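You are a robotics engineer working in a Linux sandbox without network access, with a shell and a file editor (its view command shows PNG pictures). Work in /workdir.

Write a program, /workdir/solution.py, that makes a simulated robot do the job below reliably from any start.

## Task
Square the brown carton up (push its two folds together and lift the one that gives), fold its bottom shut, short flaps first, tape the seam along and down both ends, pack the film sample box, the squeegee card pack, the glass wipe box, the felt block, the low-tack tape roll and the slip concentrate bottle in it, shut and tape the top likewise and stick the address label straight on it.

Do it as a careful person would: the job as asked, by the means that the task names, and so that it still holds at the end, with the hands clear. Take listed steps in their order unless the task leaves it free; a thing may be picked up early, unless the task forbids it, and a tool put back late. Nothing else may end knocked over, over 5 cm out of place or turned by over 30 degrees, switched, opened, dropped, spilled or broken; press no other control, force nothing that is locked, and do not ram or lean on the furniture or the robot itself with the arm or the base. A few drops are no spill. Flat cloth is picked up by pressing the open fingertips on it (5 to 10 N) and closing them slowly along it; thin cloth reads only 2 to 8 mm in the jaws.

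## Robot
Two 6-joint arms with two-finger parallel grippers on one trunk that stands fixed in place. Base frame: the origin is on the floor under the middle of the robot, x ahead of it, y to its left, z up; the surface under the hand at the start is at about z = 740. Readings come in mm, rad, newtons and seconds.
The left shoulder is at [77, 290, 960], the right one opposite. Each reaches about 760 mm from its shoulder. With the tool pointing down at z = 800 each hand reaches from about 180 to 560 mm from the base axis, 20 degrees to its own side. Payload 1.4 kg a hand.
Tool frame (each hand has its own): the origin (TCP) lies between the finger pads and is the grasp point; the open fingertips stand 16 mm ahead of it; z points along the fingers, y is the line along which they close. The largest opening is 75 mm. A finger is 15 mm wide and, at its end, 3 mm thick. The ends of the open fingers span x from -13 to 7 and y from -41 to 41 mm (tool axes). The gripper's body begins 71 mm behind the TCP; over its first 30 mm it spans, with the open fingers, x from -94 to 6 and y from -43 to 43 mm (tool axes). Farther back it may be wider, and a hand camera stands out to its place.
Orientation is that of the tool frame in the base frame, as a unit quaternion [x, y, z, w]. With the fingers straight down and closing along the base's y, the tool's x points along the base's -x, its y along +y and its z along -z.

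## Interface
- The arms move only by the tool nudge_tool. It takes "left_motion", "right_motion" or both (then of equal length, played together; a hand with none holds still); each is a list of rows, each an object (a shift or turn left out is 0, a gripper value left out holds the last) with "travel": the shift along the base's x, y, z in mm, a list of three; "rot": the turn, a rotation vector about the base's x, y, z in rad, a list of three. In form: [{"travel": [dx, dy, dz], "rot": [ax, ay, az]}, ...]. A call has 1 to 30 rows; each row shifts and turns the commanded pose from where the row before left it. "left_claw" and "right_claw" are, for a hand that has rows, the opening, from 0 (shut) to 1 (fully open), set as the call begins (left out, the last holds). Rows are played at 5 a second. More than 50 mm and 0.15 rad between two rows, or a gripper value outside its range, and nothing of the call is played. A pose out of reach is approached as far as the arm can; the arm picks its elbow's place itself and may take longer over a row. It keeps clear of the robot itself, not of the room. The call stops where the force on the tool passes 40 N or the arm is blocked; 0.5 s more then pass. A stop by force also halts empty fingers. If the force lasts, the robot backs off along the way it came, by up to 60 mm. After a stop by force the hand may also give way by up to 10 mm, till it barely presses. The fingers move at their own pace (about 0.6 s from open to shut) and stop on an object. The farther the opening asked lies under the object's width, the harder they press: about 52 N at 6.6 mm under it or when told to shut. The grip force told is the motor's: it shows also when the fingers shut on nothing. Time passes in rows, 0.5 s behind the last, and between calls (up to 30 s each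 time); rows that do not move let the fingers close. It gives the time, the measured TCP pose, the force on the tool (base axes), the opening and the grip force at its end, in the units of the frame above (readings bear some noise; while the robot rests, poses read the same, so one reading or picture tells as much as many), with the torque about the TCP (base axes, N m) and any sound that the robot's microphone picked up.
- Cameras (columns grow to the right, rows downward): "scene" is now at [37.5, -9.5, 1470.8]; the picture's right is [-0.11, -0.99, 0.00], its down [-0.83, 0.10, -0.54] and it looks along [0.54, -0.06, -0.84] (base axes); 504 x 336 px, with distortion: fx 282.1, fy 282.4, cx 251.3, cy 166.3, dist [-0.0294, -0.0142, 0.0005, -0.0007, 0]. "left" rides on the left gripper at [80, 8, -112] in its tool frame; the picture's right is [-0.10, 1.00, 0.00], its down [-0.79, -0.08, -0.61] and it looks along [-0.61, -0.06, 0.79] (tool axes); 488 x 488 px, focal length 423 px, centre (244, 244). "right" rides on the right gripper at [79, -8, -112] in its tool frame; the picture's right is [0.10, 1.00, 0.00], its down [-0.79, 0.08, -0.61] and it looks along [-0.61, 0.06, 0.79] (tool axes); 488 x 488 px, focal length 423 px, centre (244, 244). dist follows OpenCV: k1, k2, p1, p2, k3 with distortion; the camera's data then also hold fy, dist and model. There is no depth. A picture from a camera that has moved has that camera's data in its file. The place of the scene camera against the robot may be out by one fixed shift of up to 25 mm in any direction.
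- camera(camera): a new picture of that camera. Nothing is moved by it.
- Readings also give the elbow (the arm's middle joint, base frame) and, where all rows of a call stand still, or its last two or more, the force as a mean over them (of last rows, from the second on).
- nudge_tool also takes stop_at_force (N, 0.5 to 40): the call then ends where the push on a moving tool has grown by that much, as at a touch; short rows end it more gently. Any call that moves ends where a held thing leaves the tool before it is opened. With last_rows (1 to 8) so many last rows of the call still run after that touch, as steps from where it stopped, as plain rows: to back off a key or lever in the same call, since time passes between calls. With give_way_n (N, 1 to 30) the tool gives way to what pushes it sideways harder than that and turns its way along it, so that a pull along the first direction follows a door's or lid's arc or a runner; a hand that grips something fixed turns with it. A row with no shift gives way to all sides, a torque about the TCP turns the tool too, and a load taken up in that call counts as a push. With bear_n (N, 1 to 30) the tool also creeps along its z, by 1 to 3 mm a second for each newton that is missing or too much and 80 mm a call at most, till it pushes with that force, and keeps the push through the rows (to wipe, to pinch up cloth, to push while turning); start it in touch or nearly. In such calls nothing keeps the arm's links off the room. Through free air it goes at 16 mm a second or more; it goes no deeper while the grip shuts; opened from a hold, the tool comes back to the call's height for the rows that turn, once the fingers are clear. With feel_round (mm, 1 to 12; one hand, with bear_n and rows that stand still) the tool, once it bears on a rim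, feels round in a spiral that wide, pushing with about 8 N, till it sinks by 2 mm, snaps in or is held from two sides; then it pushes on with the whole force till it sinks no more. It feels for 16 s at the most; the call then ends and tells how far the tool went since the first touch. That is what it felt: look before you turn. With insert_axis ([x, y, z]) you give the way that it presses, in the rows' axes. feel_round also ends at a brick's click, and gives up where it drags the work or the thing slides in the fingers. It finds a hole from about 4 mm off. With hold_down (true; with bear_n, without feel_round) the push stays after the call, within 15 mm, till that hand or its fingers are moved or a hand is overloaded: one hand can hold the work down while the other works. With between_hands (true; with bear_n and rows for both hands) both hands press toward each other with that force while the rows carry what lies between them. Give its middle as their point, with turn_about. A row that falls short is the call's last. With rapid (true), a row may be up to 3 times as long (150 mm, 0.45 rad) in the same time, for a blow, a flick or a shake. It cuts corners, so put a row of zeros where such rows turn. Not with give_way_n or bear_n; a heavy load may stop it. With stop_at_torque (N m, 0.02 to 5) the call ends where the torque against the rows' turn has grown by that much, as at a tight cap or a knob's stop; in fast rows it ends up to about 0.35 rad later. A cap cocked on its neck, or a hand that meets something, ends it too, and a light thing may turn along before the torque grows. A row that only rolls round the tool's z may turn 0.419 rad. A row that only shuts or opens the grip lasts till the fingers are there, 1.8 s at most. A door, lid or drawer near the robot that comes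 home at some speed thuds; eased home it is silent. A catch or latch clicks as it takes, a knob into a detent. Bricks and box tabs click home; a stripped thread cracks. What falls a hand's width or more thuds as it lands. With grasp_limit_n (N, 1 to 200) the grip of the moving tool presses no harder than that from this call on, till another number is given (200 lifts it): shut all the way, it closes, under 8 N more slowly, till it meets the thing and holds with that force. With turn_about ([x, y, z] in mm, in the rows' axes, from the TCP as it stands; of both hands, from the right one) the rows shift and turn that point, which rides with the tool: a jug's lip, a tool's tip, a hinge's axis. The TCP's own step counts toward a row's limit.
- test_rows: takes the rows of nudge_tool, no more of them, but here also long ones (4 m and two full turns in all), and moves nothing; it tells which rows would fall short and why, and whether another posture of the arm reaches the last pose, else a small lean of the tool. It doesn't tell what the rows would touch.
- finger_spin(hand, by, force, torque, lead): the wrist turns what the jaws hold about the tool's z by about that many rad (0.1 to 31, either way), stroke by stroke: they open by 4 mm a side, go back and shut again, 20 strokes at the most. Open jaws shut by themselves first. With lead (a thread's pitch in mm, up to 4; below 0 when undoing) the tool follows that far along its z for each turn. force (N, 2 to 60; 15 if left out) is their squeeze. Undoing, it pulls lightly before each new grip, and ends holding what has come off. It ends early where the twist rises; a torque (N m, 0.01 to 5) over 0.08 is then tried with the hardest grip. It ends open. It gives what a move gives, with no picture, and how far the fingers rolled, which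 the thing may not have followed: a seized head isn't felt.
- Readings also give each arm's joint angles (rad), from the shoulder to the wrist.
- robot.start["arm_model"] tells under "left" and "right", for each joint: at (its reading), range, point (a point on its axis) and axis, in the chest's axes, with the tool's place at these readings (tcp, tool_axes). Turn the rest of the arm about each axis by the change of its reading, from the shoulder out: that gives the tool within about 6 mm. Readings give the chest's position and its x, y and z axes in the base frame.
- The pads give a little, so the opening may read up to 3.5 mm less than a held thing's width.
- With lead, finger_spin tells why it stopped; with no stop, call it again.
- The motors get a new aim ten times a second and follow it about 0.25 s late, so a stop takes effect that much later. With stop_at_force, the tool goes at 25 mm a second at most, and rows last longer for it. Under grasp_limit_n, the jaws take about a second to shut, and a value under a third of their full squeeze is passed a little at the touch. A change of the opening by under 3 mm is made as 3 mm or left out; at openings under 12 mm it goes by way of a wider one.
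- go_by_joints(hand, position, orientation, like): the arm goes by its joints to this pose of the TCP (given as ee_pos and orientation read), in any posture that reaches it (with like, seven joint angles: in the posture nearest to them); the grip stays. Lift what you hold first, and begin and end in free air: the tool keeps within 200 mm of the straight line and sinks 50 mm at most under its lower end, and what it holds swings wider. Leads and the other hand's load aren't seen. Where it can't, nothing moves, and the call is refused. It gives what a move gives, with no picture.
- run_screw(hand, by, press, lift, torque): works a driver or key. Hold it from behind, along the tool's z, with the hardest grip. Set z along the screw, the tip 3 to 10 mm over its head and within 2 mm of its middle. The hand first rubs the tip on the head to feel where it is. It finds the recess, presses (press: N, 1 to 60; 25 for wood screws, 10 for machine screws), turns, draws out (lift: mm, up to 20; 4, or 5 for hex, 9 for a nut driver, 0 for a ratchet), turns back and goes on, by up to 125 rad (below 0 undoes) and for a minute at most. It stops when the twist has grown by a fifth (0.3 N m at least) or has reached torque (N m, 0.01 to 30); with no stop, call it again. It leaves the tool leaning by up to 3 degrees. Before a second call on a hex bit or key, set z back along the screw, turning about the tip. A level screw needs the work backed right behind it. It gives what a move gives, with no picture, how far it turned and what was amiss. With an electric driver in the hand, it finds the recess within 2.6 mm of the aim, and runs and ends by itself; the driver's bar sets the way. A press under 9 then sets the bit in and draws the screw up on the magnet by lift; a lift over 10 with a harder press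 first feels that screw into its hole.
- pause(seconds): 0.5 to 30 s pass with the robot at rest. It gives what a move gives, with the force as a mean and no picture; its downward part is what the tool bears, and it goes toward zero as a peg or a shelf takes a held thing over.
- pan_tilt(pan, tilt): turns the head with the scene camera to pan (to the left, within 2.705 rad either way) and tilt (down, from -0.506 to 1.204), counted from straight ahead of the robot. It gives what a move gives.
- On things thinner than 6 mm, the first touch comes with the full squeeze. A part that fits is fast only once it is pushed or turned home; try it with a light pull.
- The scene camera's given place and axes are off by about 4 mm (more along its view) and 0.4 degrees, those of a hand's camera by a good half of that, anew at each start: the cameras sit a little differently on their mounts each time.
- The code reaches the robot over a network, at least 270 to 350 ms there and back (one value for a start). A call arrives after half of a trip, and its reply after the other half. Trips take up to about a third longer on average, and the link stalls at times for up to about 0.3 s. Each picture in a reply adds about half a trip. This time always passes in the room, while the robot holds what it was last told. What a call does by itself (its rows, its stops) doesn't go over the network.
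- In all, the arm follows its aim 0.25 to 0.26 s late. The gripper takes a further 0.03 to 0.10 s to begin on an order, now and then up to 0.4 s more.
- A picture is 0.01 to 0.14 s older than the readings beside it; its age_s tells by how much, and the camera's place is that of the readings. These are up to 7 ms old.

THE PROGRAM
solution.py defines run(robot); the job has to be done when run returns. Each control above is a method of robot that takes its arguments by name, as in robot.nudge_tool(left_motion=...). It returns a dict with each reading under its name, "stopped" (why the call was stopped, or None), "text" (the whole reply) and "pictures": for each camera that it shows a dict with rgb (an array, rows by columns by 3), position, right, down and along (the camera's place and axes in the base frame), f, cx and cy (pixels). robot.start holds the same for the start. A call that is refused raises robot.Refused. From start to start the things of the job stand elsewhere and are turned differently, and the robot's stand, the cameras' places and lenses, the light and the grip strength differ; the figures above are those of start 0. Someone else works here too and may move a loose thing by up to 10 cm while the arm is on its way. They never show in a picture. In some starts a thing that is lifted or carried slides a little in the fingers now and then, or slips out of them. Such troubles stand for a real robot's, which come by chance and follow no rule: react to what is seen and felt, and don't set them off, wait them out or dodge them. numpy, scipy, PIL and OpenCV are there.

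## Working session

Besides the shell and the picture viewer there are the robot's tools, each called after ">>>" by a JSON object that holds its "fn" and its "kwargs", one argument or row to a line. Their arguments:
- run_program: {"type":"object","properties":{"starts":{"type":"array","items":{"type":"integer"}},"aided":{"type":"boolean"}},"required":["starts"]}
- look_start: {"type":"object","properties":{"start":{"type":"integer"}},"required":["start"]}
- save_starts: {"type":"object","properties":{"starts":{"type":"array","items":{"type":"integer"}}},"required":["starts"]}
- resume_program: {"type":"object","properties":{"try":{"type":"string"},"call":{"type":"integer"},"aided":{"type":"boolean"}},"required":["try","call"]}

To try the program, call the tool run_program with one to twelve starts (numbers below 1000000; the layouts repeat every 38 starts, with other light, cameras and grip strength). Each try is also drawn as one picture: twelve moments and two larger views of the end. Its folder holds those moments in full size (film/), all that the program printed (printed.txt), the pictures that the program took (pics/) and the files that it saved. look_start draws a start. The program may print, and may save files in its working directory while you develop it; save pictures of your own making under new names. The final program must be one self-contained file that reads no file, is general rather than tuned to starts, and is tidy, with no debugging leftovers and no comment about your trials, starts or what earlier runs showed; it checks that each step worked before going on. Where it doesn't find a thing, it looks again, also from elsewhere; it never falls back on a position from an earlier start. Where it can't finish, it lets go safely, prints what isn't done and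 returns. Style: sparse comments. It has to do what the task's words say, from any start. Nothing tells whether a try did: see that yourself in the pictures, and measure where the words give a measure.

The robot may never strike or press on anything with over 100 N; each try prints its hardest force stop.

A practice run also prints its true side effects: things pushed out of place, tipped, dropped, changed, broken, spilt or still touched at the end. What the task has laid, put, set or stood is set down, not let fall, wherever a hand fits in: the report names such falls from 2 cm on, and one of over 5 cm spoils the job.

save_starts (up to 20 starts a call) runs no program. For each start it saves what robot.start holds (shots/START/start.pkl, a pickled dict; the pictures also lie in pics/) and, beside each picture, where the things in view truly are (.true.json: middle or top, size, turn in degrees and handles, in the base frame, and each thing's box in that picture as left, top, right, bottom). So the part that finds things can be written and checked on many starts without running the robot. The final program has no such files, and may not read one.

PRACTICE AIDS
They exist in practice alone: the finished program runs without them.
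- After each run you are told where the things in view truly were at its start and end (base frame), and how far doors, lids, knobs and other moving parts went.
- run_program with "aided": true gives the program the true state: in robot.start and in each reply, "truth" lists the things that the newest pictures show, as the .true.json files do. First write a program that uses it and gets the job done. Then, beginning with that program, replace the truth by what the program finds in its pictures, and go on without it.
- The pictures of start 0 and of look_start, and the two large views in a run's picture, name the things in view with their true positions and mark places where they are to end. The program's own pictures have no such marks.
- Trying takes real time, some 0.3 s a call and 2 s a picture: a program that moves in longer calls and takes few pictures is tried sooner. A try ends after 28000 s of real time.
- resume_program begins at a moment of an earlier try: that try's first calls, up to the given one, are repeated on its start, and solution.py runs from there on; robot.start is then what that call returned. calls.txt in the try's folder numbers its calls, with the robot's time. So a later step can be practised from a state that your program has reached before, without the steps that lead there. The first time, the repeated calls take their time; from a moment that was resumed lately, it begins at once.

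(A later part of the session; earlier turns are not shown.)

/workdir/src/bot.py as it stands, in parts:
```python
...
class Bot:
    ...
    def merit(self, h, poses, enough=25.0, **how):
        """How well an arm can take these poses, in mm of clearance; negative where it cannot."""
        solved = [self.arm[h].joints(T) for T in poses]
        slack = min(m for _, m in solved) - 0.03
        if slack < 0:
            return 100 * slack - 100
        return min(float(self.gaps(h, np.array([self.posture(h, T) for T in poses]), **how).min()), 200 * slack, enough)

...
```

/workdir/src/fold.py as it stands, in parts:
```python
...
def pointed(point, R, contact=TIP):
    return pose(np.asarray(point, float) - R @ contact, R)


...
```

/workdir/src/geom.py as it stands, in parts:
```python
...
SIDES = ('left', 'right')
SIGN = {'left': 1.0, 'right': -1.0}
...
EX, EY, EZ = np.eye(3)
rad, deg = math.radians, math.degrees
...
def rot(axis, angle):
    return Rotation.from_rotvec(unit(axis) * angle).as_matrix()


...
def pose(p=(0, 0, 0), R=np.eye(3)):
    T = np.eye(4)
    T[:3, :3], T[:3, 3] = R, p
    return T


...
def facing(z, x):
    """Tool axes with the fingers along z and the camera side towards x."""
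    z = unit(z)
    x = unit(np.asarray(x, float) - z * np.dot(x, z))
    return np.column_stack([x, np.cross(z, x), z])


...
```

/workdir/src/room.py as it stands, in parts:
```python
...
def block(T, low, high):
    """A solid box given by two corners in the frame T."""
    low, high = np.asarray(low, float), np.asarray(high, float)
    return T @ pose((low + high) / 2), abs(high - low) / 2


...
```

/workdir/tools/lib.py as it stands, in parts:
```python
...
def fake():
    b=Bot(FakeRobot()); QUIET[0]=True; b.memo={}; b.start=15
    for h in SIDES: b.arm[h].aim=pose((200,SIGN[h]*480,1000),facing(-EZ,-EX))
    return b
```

>>> {"fn": "resume_program", "kwargs": {
  "try": "runs/011_start15",
  "call": 37,
  "aided": true
}}

```text
start 15: the program ran to its end; ended at 366 s after 171 calls; force stops 0; side effects: kit carton back bottom is still touched; kit gun is still touched; picture: runs/038_start15/film.png
truly, at the start (base frame, mm): brown carton middle [445.0, 35.0, 742.0], turned -90.0 degrees; film sample box middle [599.0, 401.0, 758.0], turned -113.0 degrees; brown carton inside top [400.0, 35.0, 818.0], turned -90.0 degrees; squeegee card pack middle [481.0, 327.0, 749.0], turned 11.0 degrees; glass wipe box middle [629.0, 127.0, 754.0], turned 49.0 degrees; felt block middle [365.0, 252.0, 752.0], turned 155.0 degrees; low-tack tape roll middle [314.0, 398.0, 749.0], turned 112.0 degrees; slip concentrate bottle middle [697.0, 279.0, 775.0], turned -142.0 degrees; brown carton left bottom flap middle [360.0, 70.0, 748.0], turned to 0.0 degrees (shut 90.0, open 0.0); brown carton back bottom flap middle [356.0, -115.0, 751.0], turned to 0.0 degrees (shut 90.0, open 0.0); brown carton front bottom flap middle [356.0, 35.0, 742.0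], turned to 0.0 degrees (shut 90.0, open 0.0); brown carton left wall middle [445.0, 70.0, 748.0], turned to 2.0 degrees (shut 90.0, open 0.0); brown carton back wall middle [445.0, -115.0, 751.0], turned to 178.0 degrees (shut 90.0, open 0.0); brown carton left top flap middle [530.0, 70.0, 748.0], turned to 0.0 degrees (shut 90.0, open 0.0); brown carton front top flap middle [534.0, 35.0, 742.0], turned to 0.0 degrees (shut 90.0, open 0.0); brown carton back top flap middle [534.0, -115.0, 751.0], turned to 0.0 degrees (shut 90.0, open 0.0)
truly, at the end (base frame, mm): brown carton middle [351.0, -95.0, 866.0], turned -48.0 degrees; squeegee card pack middle [481.0, 327.0, 749.0], turned 11.0 degrees; felt block middle [365.0, 252.0, 752.0], turned 155.0 degrees; low-tack tape roll middle [314.0, 398.0, 749.0], turned 112.0 degrees; address label middle [630.0, -285.0, 815.0], turned -90.0 degrees; brown carton left bottom flap middle [361.0, 7.0, 909.0], turned to 95.8 degrees (shut 90.0, open 0.0); brown carton back bottom flap middle [442.0, -24.0, 917.0], turned to 90.4 degrees (shut 90.0, open 0.0); red tape gun middle [299.0, 80.0, 1110.0], turned -42.0 degrees; brown carton left wall middle [337.0, 37.0, 866.0], turned to 87.5 degrees (shut 90.0, open 0.0); brown carton front bottom flap middle [380.0, -70.0, 917.0], turned to 90.4 degrees (shut 90.0, open 0.0); brown carton left top flap middle [337.0, 36.0, 781.0], turned to 1.1 degrees (shut 90.0, open 0.0); brown carton front top flap middle [352.0, -95.0, 778.0], turned to 1.4 degrees (shut 90.0, open 0.0); carton leaflet middle [829.0, 30.0, 873.0], turned -90.0 degrees; label feeder middle [656.0, -285.0, 777.0], turned -90.0 degrees
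truly, parts that move: brown carton left bottom flap turns from 90 (shut) to 0 (open) degrees: 0 at the start, -0.4 to 159.2 on the way, 95.8 at the end; brown carton back bottom flap turns from 90 (shut) to 0 (open) degrees: 0 at the start, -17 to 90.5 on the way, 90.4 at the end; brown carton front bottom flap turns from 90 (shut) to 0 (open) degrees: 0 at the start, -2.4 to 90.5 on the way, 90.4 at the end; brown carton left wall turns from 90 (shut) to 0 (open) degrees: 2 at the start, 2 to 87.5 on the way, 87.5 at the end; brown carton back wall turns from 90 (shut) to 0 (open) degrees: 178 at the start, 89.4 to 178 on the way, 92.6 at the end; brown carton left top flap turns from 90 (shut) to 0 (open) degrees: 0 at the start, 0 to 1.3 on the way, 1.1 at the end; brown carton front top flap turns from 90 (shut) to 0 (open) degrees: 0 at the start, -0.4 to 3.5 on the way, 1.4 at the end; brown carton back top flap turns from 90 (shut) to 0 (open) degrees: 0 at the start, -2.2 to 3.6 on the way, 2.1 at the end
,1,10 r e-4,-1,1 F0,0,-1 
survey 227s box 413,-46,866 yaw-49 sh87 Bb51 Fb52 Lb95 Bt2 | l e4,1,-13 F1,0,-2 r e-5,-1,1 F0,0,-1 
CK long 227.2 call +95
gun [ 469. -396.  769.] 2.0
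gun [ 440. -452.  769.] 52.0
CK gun 263.6 call +117
survey 280s box 409,-46,866 yaw-49 sh87 Bb90 Fb90 Lb95 Rb95 | l e-8,7,0 F-2,2,18 r e-1,4,-1 F0,0,0 
CK held 280.0 call +126
  roll (-125.5, -58.0) [-128.    1.  -58.] F [-0.  0. -0.] box 409,-46,866 yaw-49
  roll (-125.5, -58.0) [-126.   -1.  -56.] F [-6. -1.  0.] box 409,-46,866 yaw-49
   >> [289.0] heard: rip
  roll (-125.5, -25) [-126.    1.  -25.] F [-6. -0. -1.] box 409,-46,866 yaw-49
   >> [291.8] heard: rip
  roll (-125.5, -9) [-125.    1.  -10.] F [-4. -1. -1.] box 409,-46,866 yaw-49
  roll (-125.5, -9) [-126.   -1.  -10.] F [-0. -0. -0.] box 410,-46,866 yaw-48
  roll (-106, 14) [-108.    1.   15.] F [-0.  1.  0.] box 410,-46,866 yaw-48
   >> [300.9] heard: rip
  roll (-106, 12) [-109.    0.   11.] F [-1.  2.  7.] box 410,-46,866 yaw-48
   >> [305.4] heard: rip
   >> [306.6] heard: rip
  roll (-50, 12) [-50.  -0.  13.] F [-1.  0.  7.] box 410,-46,866 yaw-48
   >> [309.6] heard: rip
   >> [310.9] heard: rip
  roll (8, 12) [ 6. -1. 16.] F [-1.  1. 10.] box 410,-46,866 yaw-48
   >> [321.9] heard: rip, rip
   >> [323.0] heard: rip
  roll (60, 12) [60.  0. 14.] F [-1. -0.  7.] box 410,-46,866 yaw-49
   >> [327.5] heard: rip, rip
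  roll (104, 12) [104.   0.  13.] F [-0.  0.  6.] box 410,-46,866 yaw-48
survey 328s box 410,-46,866 yaw-48 sh87 Bb90 Fb90 Lb95 Rb94 | l e0,0,3 F0,0,0 r e3,-3,0 F0,0,6 
   choose hold the carton [np.float64(6.93), 60, 150, 55, 120]
CK side 336.3 call +156
  roll (104, 12) [102.  -2.  14.] F [-1. -1. -0.] box 410,-46,866 yaw-48
  roll (127.5, -10) [129.  -1.  -8.] F [-0. -0.  0.] box 410,-46,866 yaw-48
   >> [344.4] heard: rip
  roll (125.5, -10) [120.   1.  -8.] F [ 4. -0.  0.] box 410,-46,866 yaw-48
   >> [347.3] heard: rip
  roll (125.5, -58.0) [120.  -1. -58.] F [ 5. -1.  0.] box 410,-46,866 yaw-49
CK down 348.3 call +162
   >> [350.6] heard: snap
  roll (131.1, -58.0) [124.  -4. -53.] F [ 2. -1.  1.] box 410,-46,866 yaw-49
  roll (135.1, -58.0) [132.  -3. -50.] F [2. 0. 3.] box 410,-46,866 yaw-49
  roll (139.1, -58.0) [134.  -9. -40.] F [ 2. -0.  3.] box 410,-46,866 yaw-49
  roll (145.5, -58.0) [146.  -0. -57.] F [-0. -2. -1.] box 410,-46,866 yaw-49
  roll (175.5, -48.0) [177.  -3. -46.] F [-0. -1. -0.] box 410,-46,866 yaw-49
  roll (185.5, 40) [187.  -1.  41.] F [-0. -1.  0.] box 410,-46,866 yaw-49
```

```bash
cd /workdir; cut -c1-120 runs/038_start15/printed.txt | head -40
```

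```text
survey 59s box 448,-29,818 yaw-92 z1.00,-0.03,0.00 sh84  | l e9,1,1 F0,0,1 r e8,6,-1 F0,0,0 
  !! margin right -0.03 [0.58, 0.91, 0.74, 1.56, 2.03, 0.58]
   choose stand the carton up [16.07, 'left', 25, 30, 0]
pinched 75s box 461,-33,822 yaw-92 z1.00,-0.03,-0.09 sh80 Bb-17 | l e5,-6,10 F0,0,2 r e0,0,4 F0,0,-1 
path 80s box 411,-82,876 yaw-42 z0.06,0.07,-1.00 sh80 Bb-5 | l e2,1,2 F0,-1,0 r e0,0,4 F0,0,-1 
down 83s box 418,-75,868 yaw-42 sh79  | l e-3,-3,18 F-2,0,4 r e0,0,4 F0,0,-1 
open 85s box 418,-77,866 yaw-42 sh79 Bb-3 | l e-1,0,12 F-1,0,2 r e0,0,4 F0,0,-1 
survey 87s box 418,-77,866 yaw-42 sh79 Bb-3 | l e0,-2,-1 F0,-1,-1 r e0,0,3 F0,0,-1 
CK stood 86.9 call +17
   choose fold the left bottom flap [0.88, 'right', 180, -30]
press 100s box 439,-64,866 yaw-38 sh76 Bb-4 Fb-2 Lb18 | l e-1,0,0 F0,0,-2 r e-7,7,9 F-2,2,7 
press 103s box 424,-77,866 yaw-48 sh87 Bb-4 Fb-2 Lb69 | l e-1,-1,0 F0,0,-2 r e-1,-2,1 F0,0,6 
press 106s box 429,-83,866 yaw-48 sh87 Bb-4 Lb115 | l e-1,-1,0 F0,0,-2 r e-5,-2,-6 F0,1,4 
  !! margin right -0.06 [0.42, 0.69, 1.07, 1.59, 0.83, 0.72]
survey 109s box 424,-76,866 yaw-49 sh87 Bb-4 Lb61 | l e-1,-1,0 F0,0,-2 r e11,4,-9 F0,0,0 
   choose fold the right bottom flap [11.11, 'right', 180, 0]
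  !! margin right -0.07 [0.42, 0.69, 1.07, 1.6, 0.82, 0.72]
press 122s box 417,-68,866 yaw-49 sh86 Bb-4 Lb61 Rb13 | l e-1,-1,0 F0,0,-2 r e6,-4,12 F2,-1,6 
press 126s box 418,-68,866 yaw-48 sh86 Bb-4 Lb57 | l e-1,-1,0 F0,0,-2 r e5,4,21 F-1,1,10 
press 128s box 410,-61,866 yaw-50 sh88 Bb-4 Lb57 Rb102 | l e-1,-1,0 F0,0,-2 r e7,-1,9 F1,-1,5 
survey 131s box 408,-59,866 yaw-50 sh88 Bb-4 Lb61 Rb53 | l e-1,-1,0 F0,0,-2 r e2,3,3 F0,1,0 
   choose set the left bottom flap [3.41, 'right', 10]
level 141s box 408,-58,866 yaw-50 sh88 Bb-4 Lb114 | l e-1,-1,0 F0,0,-2 r e-4,-1,-15 F0,1,2 
deep 143s box 408,-59,866 yaw-50 sh87 Bb-4 Lb137 | l e-1,-1,0 F0,0,-2 r e-6,-6,-9 F0,0,4 
squeezed 145s box 410,-64,867 yaw-51 sh83 Bb-5 Lb159 | l e-1,-1,0 F0,0,-2 r e-8,-5,-10 F-1,0,1 
survey 156s box 403,-49,866 yaw-53 sh87 Bb-5 Lb115 Rb52 | l e-1,-1,0 F0,0,-2 r e-2,0,-3 F0,1,-1 
   choose set the right bottom flap [3.57, 'right', -20]
level 165s box 403,-49,866 yaw-53 sh88 Bb-5 Lb96 Rb98 | l e-1,-1,0 F0,0,-2 r e-7,-1,-3 F1,0,2 
deep 167s box 403,-49,866 yaw-53 sh88 Bb-5 Rb128 | l e-1,-1,0 F0,0,-2 r e-8,-1,0 F0,0,3 
squeezed 169s box 388,-47,866 yaw-48 sh91 Bb-5 Rb157 | l e-1,-1,0 F0,0,-2 r e-6,-4,0 F0,-1,1 
survey 180s box 396,-56,866 yaw-48 sh87 Bb-5 Lb96 Rb97 | l e-1,-2,0 F0,0,-2 r e0,-1,9 F1,0,-1 
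CK short 179.9 call +70
   choose fold the front bottom flap [15.59, 'right', 0, -90]
press 191s box 408,-46,866 yaw-48 sh87 Bb-5 Fb17 Lb96 Rb96 | l e-2,-2,0 F0,0,-2 r e1,-1,7 F-3,-4,11 
press 194s box 391,-61,869 yaw-48 z0.04,0.04,-1.00 sh87 Bb-5 Fb72 Lb96 Rb96 | l e-2,-2,0 F0,0,-2 r e0,-2,-9 F1,1,7 
press 197s box 369,-81,876 yaw-48 z0.18,0.16,-0.97 sh87 Bb-5 Fb90 Lb96 Rb96 | l e-2,-2,0 F0,0,-2 r e4,-8,-2 F0,-2,9 
survey 204s box 411,-48,866 yaw-49 sh87 Bb-5 Fb52 Lb95 Rb95 | l e-2,-2,0 F0,0,-2 r e0,-2,3 F-1,-2,0 
   choose fold the back bottom flap [14.91, 'left', 160, -60]
press 215s box 402,-54,866 yaw-49 sh87 Bb7 Fb52 Lb95 Bt-2 Ft3 | l e8,6,6 F2,1,10 r e-4,-1,1 F0,0,-2 
press 217s box 407,-49,866 yaw-49 sh87 Bb53 Fb55 Lb95 Rb95 Bt3 | l e2,1,5 F-1,0,11 r e-4,-1,1 F0,0,-1 
```

```bash
cd /workdir; cat > /tmp/s3.py <<'E'
exec(open('/workdir/tools/lib.py').read())
b=fake()
for h in SIDES: b.arm[h].opening=56
def solid(B): return [block(B,(-113,-78,-54),(113,78,126))]
def grips(n):
    # n: outward normal in box frame
    e1=np.cross(n,EZ); half=113.5 if abs(n[0]) else 78.5
    for tilt in (15,35,50):
        for ph in range(0,360,30):
            side=e1*math.cos(rad(ph))+EZ*math.sin(rad(ph))
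            z=-(n*math.cos(rad(tilt))+side*math.sin(rad(tilt)))
            for cam in (1,-1):
                if cam<0 and tilt>25: continue
                yield (tilt,ph,cam),pointed(n*half,facing(z,cam*side))
for x,y,psi in ((410,-46,131),(450,-80,140)):
  B=pose((x,y,866),rot(EZ,rad(psi))@np.column_stack([-EX,EY,-EZ]))
  res=[]
  for ax,name,rest,rad_ in ((EX,'ends',78.5,148),(EY,'long',113.5,170)):
    n=ax*np.sign((B[:3,:3]@ax)[1])
    G={}
    for h in SIDES:
        G[h]=[]
        for k,g in grips(n*SIGN[h]):
            b.solids={'c':solid(B)}
            m=b.merit(h,[B@g@pose((0,0,-18)),B@g@pose((0,0,-40))],skip=['arm'],enough=10)*2.5
            if m>0: G[h].append((m,k,g))
    print(name,{h:len(v) for h,v in G.items()})
    b.solids={}
    for sg in (1,-1):
      for ahead in (60,75,90,105,120):
        for gx in (400,440,480):
            a0=B[:3,:3]@n; d=rad(ahead)-math.atan2(a0[1],a0[0])
            def P(t):
                return pose((x+(gx-x)*t,y+(-20-y)*t,740+rad_+22),rot(EZ,d*t)@B[:3,:3]@rot(n,sg*t*math.pi/2))
            path=[P(t) for t in (0,.25,.5,.75,1)]; path.append(pose((gx,-20,740+rest),path[-1][:3,:3]))
            best={h:max([(min(m,b.merit(h,[T@g for T in path],skip=['arm'])),k) for m,k,g in G[h]],default=(-999,None)) for h in SIDES}
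            res.append((min(v[0] for v in best.values()),name,sg,ahead,gx,path[-1][:3,2].round(1).tolist(),best['left'][1],best['right'][1]))
  for r in sorted(res,key=lambda r:-r[0])[:14]: print('%.0f'%r[0],*r[1:])
E
time python3 /tmp/s3.py
```

```text
ends {'left': 1, 'right': 2}
long {'left': 3, 'right': 0}
-167 ends -1 120 480 [0.9, 0.5, -0.0] (15, 240, -1) (50, 240, 1)
-178 ends -1 105 480 [1.0, 0.3, -0.0] (15, 240, -1) (50, 240, 1)
-186 ends -1 120 440 [0.9, 0.5, -0.0] (15, 240, -1) (50, 240, 1)
-192 ends -1 90 480 [1.0, 0.0, -0.0] (15, 240, -1) (50, 240, 1)
-192 ends 1 120 440 [-0.9, -0.5, -0.0] (15, 240, -1) (50, 210, 1)
-193 ends 1 105 480 [-1.0, -0.3, -0.0] (15, 240, -1) (50, 210, 1)
-194 ends -1 105 440 [1.0, 0.3, -0.0] (15, 240, -1) (50, 240, 1)
-194 ends 1 120 400 [-0.9, -0.5, -0.0] (15, 240, -1) (50, 210, 1)
-196 ends 1 105 440 [-1.0, -0.3, -0.0] (15, 240, -1) (50, 210, 1)
-203 ends -1 120 400 [0.9, 0.5, -0.0] (15, 240, -1) (50, 240, 1)
-208 ends -1 90 440 [1.0, 0.0, -0.0] (15, 240, -1) (50, 240, 1)
-208 ends 1 105 400 [-1.0, -0.3, -0.0] (15, 240, -1) (50, 210, 1)
-209 ends -1 75 480 [1.0, -0.3, -0.0] (15, 240, -1) (50, 240, 1)
-210 ends -1 105 400 [1.0, 0.3, -0.0] (15, 240, -1) (50, 240, 1)
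ends {'left': 3, 'right': 0}
long {'left': 5, 'right': 3}
-101 long 1 75 440 [-1.0, 0.3, -0.0] (50, 0, 1) (15, 270, -1)
-102 long 1 75 480 [-1.0, 0.3, -0.0] (35, 0, 1) (15, 270, -1)
-112 long 1 75 400 [-1.0, 0.3, -0.0] (50, 0, 1) (15, 270, -1)
-136 long 1 60 440 [-0.9, 0.5, -0.0] (50, 0, 1) (15, 270, -1)
-138 long 1 60 400 [-0.9, 0.5, -0.0] (50, 0, 1) (15, 270, -1)
-159 long -1 60 480 [0.9, -0.5, -0.0] (50, 300, 1) (15, 330, -1)
-160 long 1 60 480 [-0.9, 0.5, -0.0] (50, 0, 1) (15, 270, -1)
-167 long -1 75 480 [1.0, -0.3, -0.0] (50, 300, 1) (15, 330, -1)
-174 long -1 60 440 [0.9, -0.5, -0.0] (50, 300, 1) (15, 330, -1)
-179 long -1 90 480 [1.0, 0.0, -0.0] (50, 300, 1) (15, 330, -1)
-182 long -1 75 440 [1.0, -0.3, -0.0] (50, 300, 1) (15, 330, -1)
-188 long -1 60 400 [0.9, -0.5, -0.0] (50, 300, 1) (15, 330, -1)
-192 long -1 105 480 [1.0, 0.3, -0.0] (50, 300, 1) (15, 270, -1)
-194 long -1 90 440 [1.0, 0.0, -0.0] (50, 300, 1) (15, 330, -1)
real	0m1.585s
user	0m1.618s
sys	0m0.077s
```

```bash
cd /workdir; wc -l src/*.py; ls exp tools; ls runs | tail -5
```

```text
   29 src/base0.py
  290 src/bot.py
   47 src/cam.py
  175 src/dev.py
  148 src/fold.py
  123 src/geom.py
  129 src/room.py
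   43 src/shapes.py
  142 src/tape.py
 1126 total
exp:
b1.py
e1.py
e2.py
e3.py
e4.py
e5.py
f1.py
f2.py
f3.py
g1.py
g2.py
g3.py
g4.py
h1.py
h2.py
h3.py
h4.py
h5.py
s2.py
t1.py
t2.py
t3.py
t4.py
t5.py
t6.py
t7.py
t8.py
t9.py

tools:
dry.py
fitcal.py
last.sh
layouts.py
lib.py
mk.sh
mont.py
up.py
034_start15
035_start15
036_start15
037_start15
038_start15
```

```bash
cd /workdir; cat src/geom.py src/cam.py src/room.py
```

```text
import itertools
import math
import re
import numpy as np
import cv2
from scipy import ndimage, optimize
from scipy.spatial.transform import Rotation

SIDES = ('left', 'right')
SIGN = {'left': 1.0, 'right': -1.0}
OTHER = {'left': 'right', 'right': 'left'}
TABLE = 740.0
EX, EY, EZ = np.eye(3)
rad, deg = math.radians, math.degrees


def vec(*a):
    return np.array(a, float)


def norm(v):
    return float(np.linalg.norm(v))


def unit(v):
    return np.asarray(v, float) / norm(v)


def wrap(a, period=2 * math.pi):
    return (a + period / 2) % period - period / 2


def rot(axis, angle):
    return Rotation.from_rotvec(unit(axis) * angle).as_matrix()


def rotvec(R):
    return Rotation.from_matrix(R[:3, :3]).as_rotvec()


def pose(p=(0, 0, 0), R=np.eye(3)):
    T = np.eye(4)
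    T[:3, :3], T[:3, 3] = R, p
    return T


def inv(T):
    return pose(-T[:3, :3].T @ T[:3, 3], T[:3, :3].T)


def apply(T, p):
    return np.asarray(p, float) @ T[:3, :3].T + T[:3, 3]


def shifted(T, d):
    return pose(T[:3, 3] + d, T[:3, :3])


def turned(T, axis, angle, about=None):
    about = T[:3, 3] if about is None else about
    R = rot(axis, angle)
    return pose(about + R @ (T[:3, 3] - about), R @ T[:3, :3])


def blend(A, B, t):
    w = rotvec(B[:3, :3] @ A[:3, :3].T)
    return pose(A[:3, 3] + t * (B[:3, 3] - A[:3, 3]), Rotation.from_rotvec(w * t).as_matrix() @ A[:3, :3])


def facing(z, x):
    """Tool axes with the fingers along z and the camera side towards x."""
    z = unit(z)
    x = unit(np.asarray(x, float) - z * np.dot(x, z))
    return np.column_stack([x, np.cross(z, x), z])


# ---------------------------------------------------------------- arm kinematics

UPPER, FORE, FORE_BEND, WRIST, TOOL = 264.0, 252.2, 0.2402, 73.9, vec(44.0, 0.0, 166.4)
LOW = vec(-2.583, -1.535, 0.035, -1.535, 0.035, -2.059)
HIGH = vec(3.019, 2.059, 3.054, 1.535, 3.106, 2.059)


def arm_points(side, q):
    """Shoulder, elbow, the two wrist points and the tool pose for six joint angles."""
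    s = SIGN[side]
    r = vec(math.cos(q[0]), -s * math.sin(q[0]), 0)
    t = np.cross(EZ, r)

    def along(a):
        return r * math.sin(a) + EZ * math.cos(a)
    shoulder = vec(60, s * 300, 960) + 20 * r
    elbow = shoulder + UPPER * along(q[1])
    wrist = elbow + FORE * along(q[1] + q[2] - FORE_BEND)
    a = q[1] + q[2] + q[3]
    palm = wrist + WRIST * along(a)
    yaw_axis = along(a - math.pi / 2)
    R = rot(yaw_axis, s * (q[4] - math.pi / 2)) @ np.column_stack([-yaw_axis, t, along(a)]) @ rot(EZ, -s * q[5])
    return shoulder, elbow, wrist, palm, pose(palm + R @ TOOL, R)


def solve_arm(side, T):
    """Joint angles for a tool pose and their least distance from a limit (negative: out of reach)."""
    s = SIGN[side]
    R = T[:3, :3]
    w = T[:3, 3] - R @ TOOL - vec(60, s * 300, 960)
    q0 = math.atan2(-s * w[1], w[0])
    r = vec(math.cos(q0), -s * math.sin(q0), 0)
    t = vec(-r[1], r[0], 0)
    z = R[:, 2]
    a = math.atan2(-(z @ r), -z[2]) + math.pi
    a = a - 2 * math.pi if a > 1.6 * math.pi else a
    q4 = math.pi / 2 + s * math.asin(np.clip(z @ t, -1, 1))
    u, v = w @ r - 20 - WRIST * math.sin(a), w[2] - WRIST * math.cos(a)
    c = (u * u + v * v - UPPER ** 2 - FORE ** 2) / (2 * UPPER * FORE)
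    bend = math.acos(np.clip(c, -1, 1))
    q1 = math.atan2(u, v) - math.atan2(FORE * math.sin(bend), UPPER + FORE * math.cos(bend))
    q2 = bend + FORE_BEND
    x0 = r * math.cos(a) - EZ * math.sin(a)
    q5 = -s * math.atan2(-(R[:, 1] @ x0), R[:, 0] @ x0)
    q = vec(q0, q1, q2, a - q1 - q2, q4, q5)
    margin = min((q - LOW).min(), (HIGH - q).min(), bend - 0.15 if c < 1 else 0.85 - c)
    return q, float(margin)


# ---------------------------------------------------------------- pictures

class View:
    """A picture with its camera's lens and pose (x right, y down, z along)."""

    def __init__(self, picture):
        self.rgb = np.asarray(picture['rgb'], np.float32)
        x, z = unit(picture['right']), unit(picture['along'])
        x = unit(x - z * (x @ z))
        self.pose = pose(picture['position'], np.column_stack([x, np.cross(z, x), z]))
        self.focal = vec(picture['f'], picture.get('fy', picture['f']))
        self.centre = vec(picture['cx'], picture['cy'])
        self.dist = np.asarray(picture.get('dist', np.zeros(5)), float)
        self.size = vec(self.rgb.shape[1], self.rgb.shape[0])

    def bend(self, u):
        k1, k2, p1, p2, k3 = self.dist
        x, y = u[..., 0], u[..., 1]
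        r = np.minimum(x * x + y * y, 2.0)
        return np.stack([x * k + 2 * p1 * x * y + p2 * (r + 2 * x * x), y * k + p1 * (r + 2 * y * y) + 2 * p2 * x * y], -1)

    def project(self, points, camera=None):
        c = apply(inv(self.pose if camera is None else camera), points)
        return self.bend(c[..., :2] / np.maximum(c[..., 2:], 1.0)) * self.focal + self.centre

    def rays(self, pixels):
        d = (np.asarray(pixels, float) - self.centre) / self.focal
        u = d.copy()
        for _ in range(8):
            u += d - self.bend(u)
        return np.concatenate([u, np.ones_like(u[..., :1])], -1) @ self.pose[:3, :3].T

    def on_level(self, pixels, z):
        d = self.rays(pixels)
        return self.pose[:3, 3] + d * ((z - self.pose[2, 3]) / d[..., 2:])

    def inside(self, pixels, border=2):
        return ((pixels >= border) & (pixels <= self.size - 1 - border)).all(-1)


def sample(image, pixels):
    m = np.asarray(pixels, np.float32).reshape(-1, 1, 2)
    out = [cv2.remap(image, m[i:i + 30000], None, cv2.INTER_LINEAR, borderMode=cv2.BORDER_REPLICATE) for i in range(0, len(m), 30000)]
    return np.concatenate(out).reshape(np.shape(pixels)[:-1] + image.shape[2:])


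# ---------------------------------------------------------------- keeping clear

BODY = [(pose((-30, 0, 700)), vec(200, 410, 170)), (pose((0, 0, 1200)), vec(45, 45, 400))]
REACH = vec(450, 450, 350, 220, 190, 110)


def block(T, low, high):
    """A solid box given by two corners in the frame T."""
    low, high = np.asarray(low, float), np.asarray(high, float)
    return T @ pose((low + high) / 2), abs(high - low) / 2


def beads(solids, size):
    """Balls that fill the solids: rows of x, y, z, radius."""
    out = []
    for T, half in solids:
        n = np.maximum(1, np.round(2 * half / size)).astype(int)
        cells = np.stack(np.meshgrid(*[(2 * np.arange(k) + 1) / k - 1 for k in n]), -1).reshape(-1, 3) * half
        out += [np.c_[apply(T, cells), np.full(len(cells), 0.8 * norm(half / n))]]
    return np.concatenate(out)


def hand_balls(side, opening):
    w, c = opening / 2, 8 * SIGN[side]
    balls = [(-44, 0, -135, 32), (-44, 0, -105, 33), (5, c, -122, 11), (30, c, -120, 11), (55, c, -118, 11), (86, c, -118, 19)]
    for s in (-1, 1):
        balls += [(x, 24 * s, -72, 25) for x in (-72, -44, -16)] + [(x, s * (w + 12), -52, 17) for x in (-72, -40, -8)]
        balls += [(-8, s * (w + 6), -27, 15), (-32, s * (w + 4), -31, 11), (-6, s * (w + 1), -6, 10), (0, s * w, 10, 6)]
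    return np.array(balls, float)


def arm_balls(side, Q, tool):
    """Centres and radii of the balls that stand for an arm, for many postures at once."""
    s = SIGN[side]
    q = np.atleast_2d(Q).T[..., None]
    r = np.cos(q[0]) * EX - s * np.sin(q[0]) * EY
    t = s * np.sin(q[0]) * EX + np.cos(q[0]) * EY

    def along(a):
        return r * np.sin(a) + EZ * np.cos(a)
    shoulder = vec(60, s * 300, 960) + 20 * r
    elbow = shoulder + UPPER * along(q[1])
    knee = elbow + 60 * along(q[1] + q[2] - math.pi / 2)
    wrist = elbow + FORE * along(q[1] + q[2] - FORE_BEND)
    a, yaw, roll = q[1] + q[2] + q[3], s * (q[4] - math.pi / 2), -s * q[5]
    link, back = along(a), along(a - math.pi / 2)
    palm = wrist + WRIST * link
    across, z = t * np.cos(yaw) - link * np.sin(yaw), link * np.cos(yaw) + t * np.sin(yaw)
    axes = np.stack([across * np.sin(roll) - back * np.cos(roll), across * np.cos(roll) + back * np.sin(roll), z], 1)
    links = [(shoulder + (elbow - shoulder) * k, 42) for k in (0.5, 0.75)] + [(elbow, 48), (knee, 42)]
    links += [(knee + (wrist - knee) * k, 33) for k in (0.2, 0.4, 0.6, 0.8, 1)]
    links += [((wrist + palm) / 2, 33), (palm, 35), (palm + 45 * back, 32), (palm + 72 * back, 33)]
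    centres = np.concatenate([np.stack([p for p, _ in links], 1), palm[:, None] + (tool[:, :3] + TOOL) @ axes], 1)
    return centres, np.r_[[k for _, k in links], tool[:, 3]]


def distances(points, solids):
    """Distance of each point from the nearest solid (negative inside)."""
    best = np.full(points.shape[:-1], 1e3)
    for T, half in solids:
        d = abs((points - T[:3, 3]) @ T[:3, :3]) - half
        best = np.minimum(best, np.sqrt((np.maximum(d, 0) ** 2).sum(-1)) + np.minimum(d.max(-1), 0))
    return best


def ball_gaps(first, second):
    (a, ra), (b, rb) = first, second
    d = (a * a).sum(-1)[:, :, None] + (b * b).sum(-1)[:, None] - 2 * a @ b.transpose(0, 2, 1)
    return (np.sqrt(np.maximum(d, 0)) - ra[:, None] - rb).min((1, 2))


def line(a, b, step=18.0):
    return np.linspace(a, b, 2 + int(norm((b - a) * REACH) / step))


def find_way(start, goal, free):
    """Joint-space corners of a path from start to goal on which free() holds, or None."""
    def joins(a, b):
        return free(line(a, b)).all()
    if joins(start, goal):
        return [start, goal]
    rng = np.random.default_rng(1)
    trees = [([start], [-1]), ([goal], [-1])]

    def grow(tree, target):
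        nodes, parents = tree
        k = int(np.argmin((((np.array(nodes) - target) * REACH) ** 2).sum(1)))
        steps = line(nodes[k], target)[:40]
        good = int(np.argmin(np.r_[free(steps), False])) - 1
        if good < 1:
            return False
        for i in [*range(6, good, 6), good]:
            nodes.append(steps[i])
            parents.append(k)
            k = len(nodes) - 1
        return np.allclose(nodes[-1], target)

    def branch(tree):
        k, out = len(tree[0]) - 1, []
        while k >= 0:
            out.append(tree[0][k])
            k = tree[1][k]
        return out
    for n in range(900):
        spread = 0.3 + n / 400
        target = start + (goal - start) * rng.random() + rng.normal(size=6) * spread
        size = len(trees[n % 2][0])
        grow(trees[n % 2], np.clip(target, LOW + 0.1, HIGH - 0.1))
        if len(trees[n % 2][0]) > size and grow(trees[1 - n % 2], trees[n % 2][0][-1]):
            path = branch(trees[0])[::-1] + branch(trees[1])[1:]
            break
    else:
        return None
    for _ in range(60):
        if len(path) < 3:
            break
        i, j = sorted(rng.choice(len(path) - 1, 2, replace=False))
        a, b = (path[k] + (path[k + 1] - path[k]) * rng.random() for k in (i, j))
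        if joins(a, b):
            path = path[:i + 1] + [a, b] + path[j + 1:]
    k = 0
    while k + 2 < len(path):
        if joins(path[k], path[k + 2]):
            del path[k + 1]
        else:
            k += 1
    return path
```

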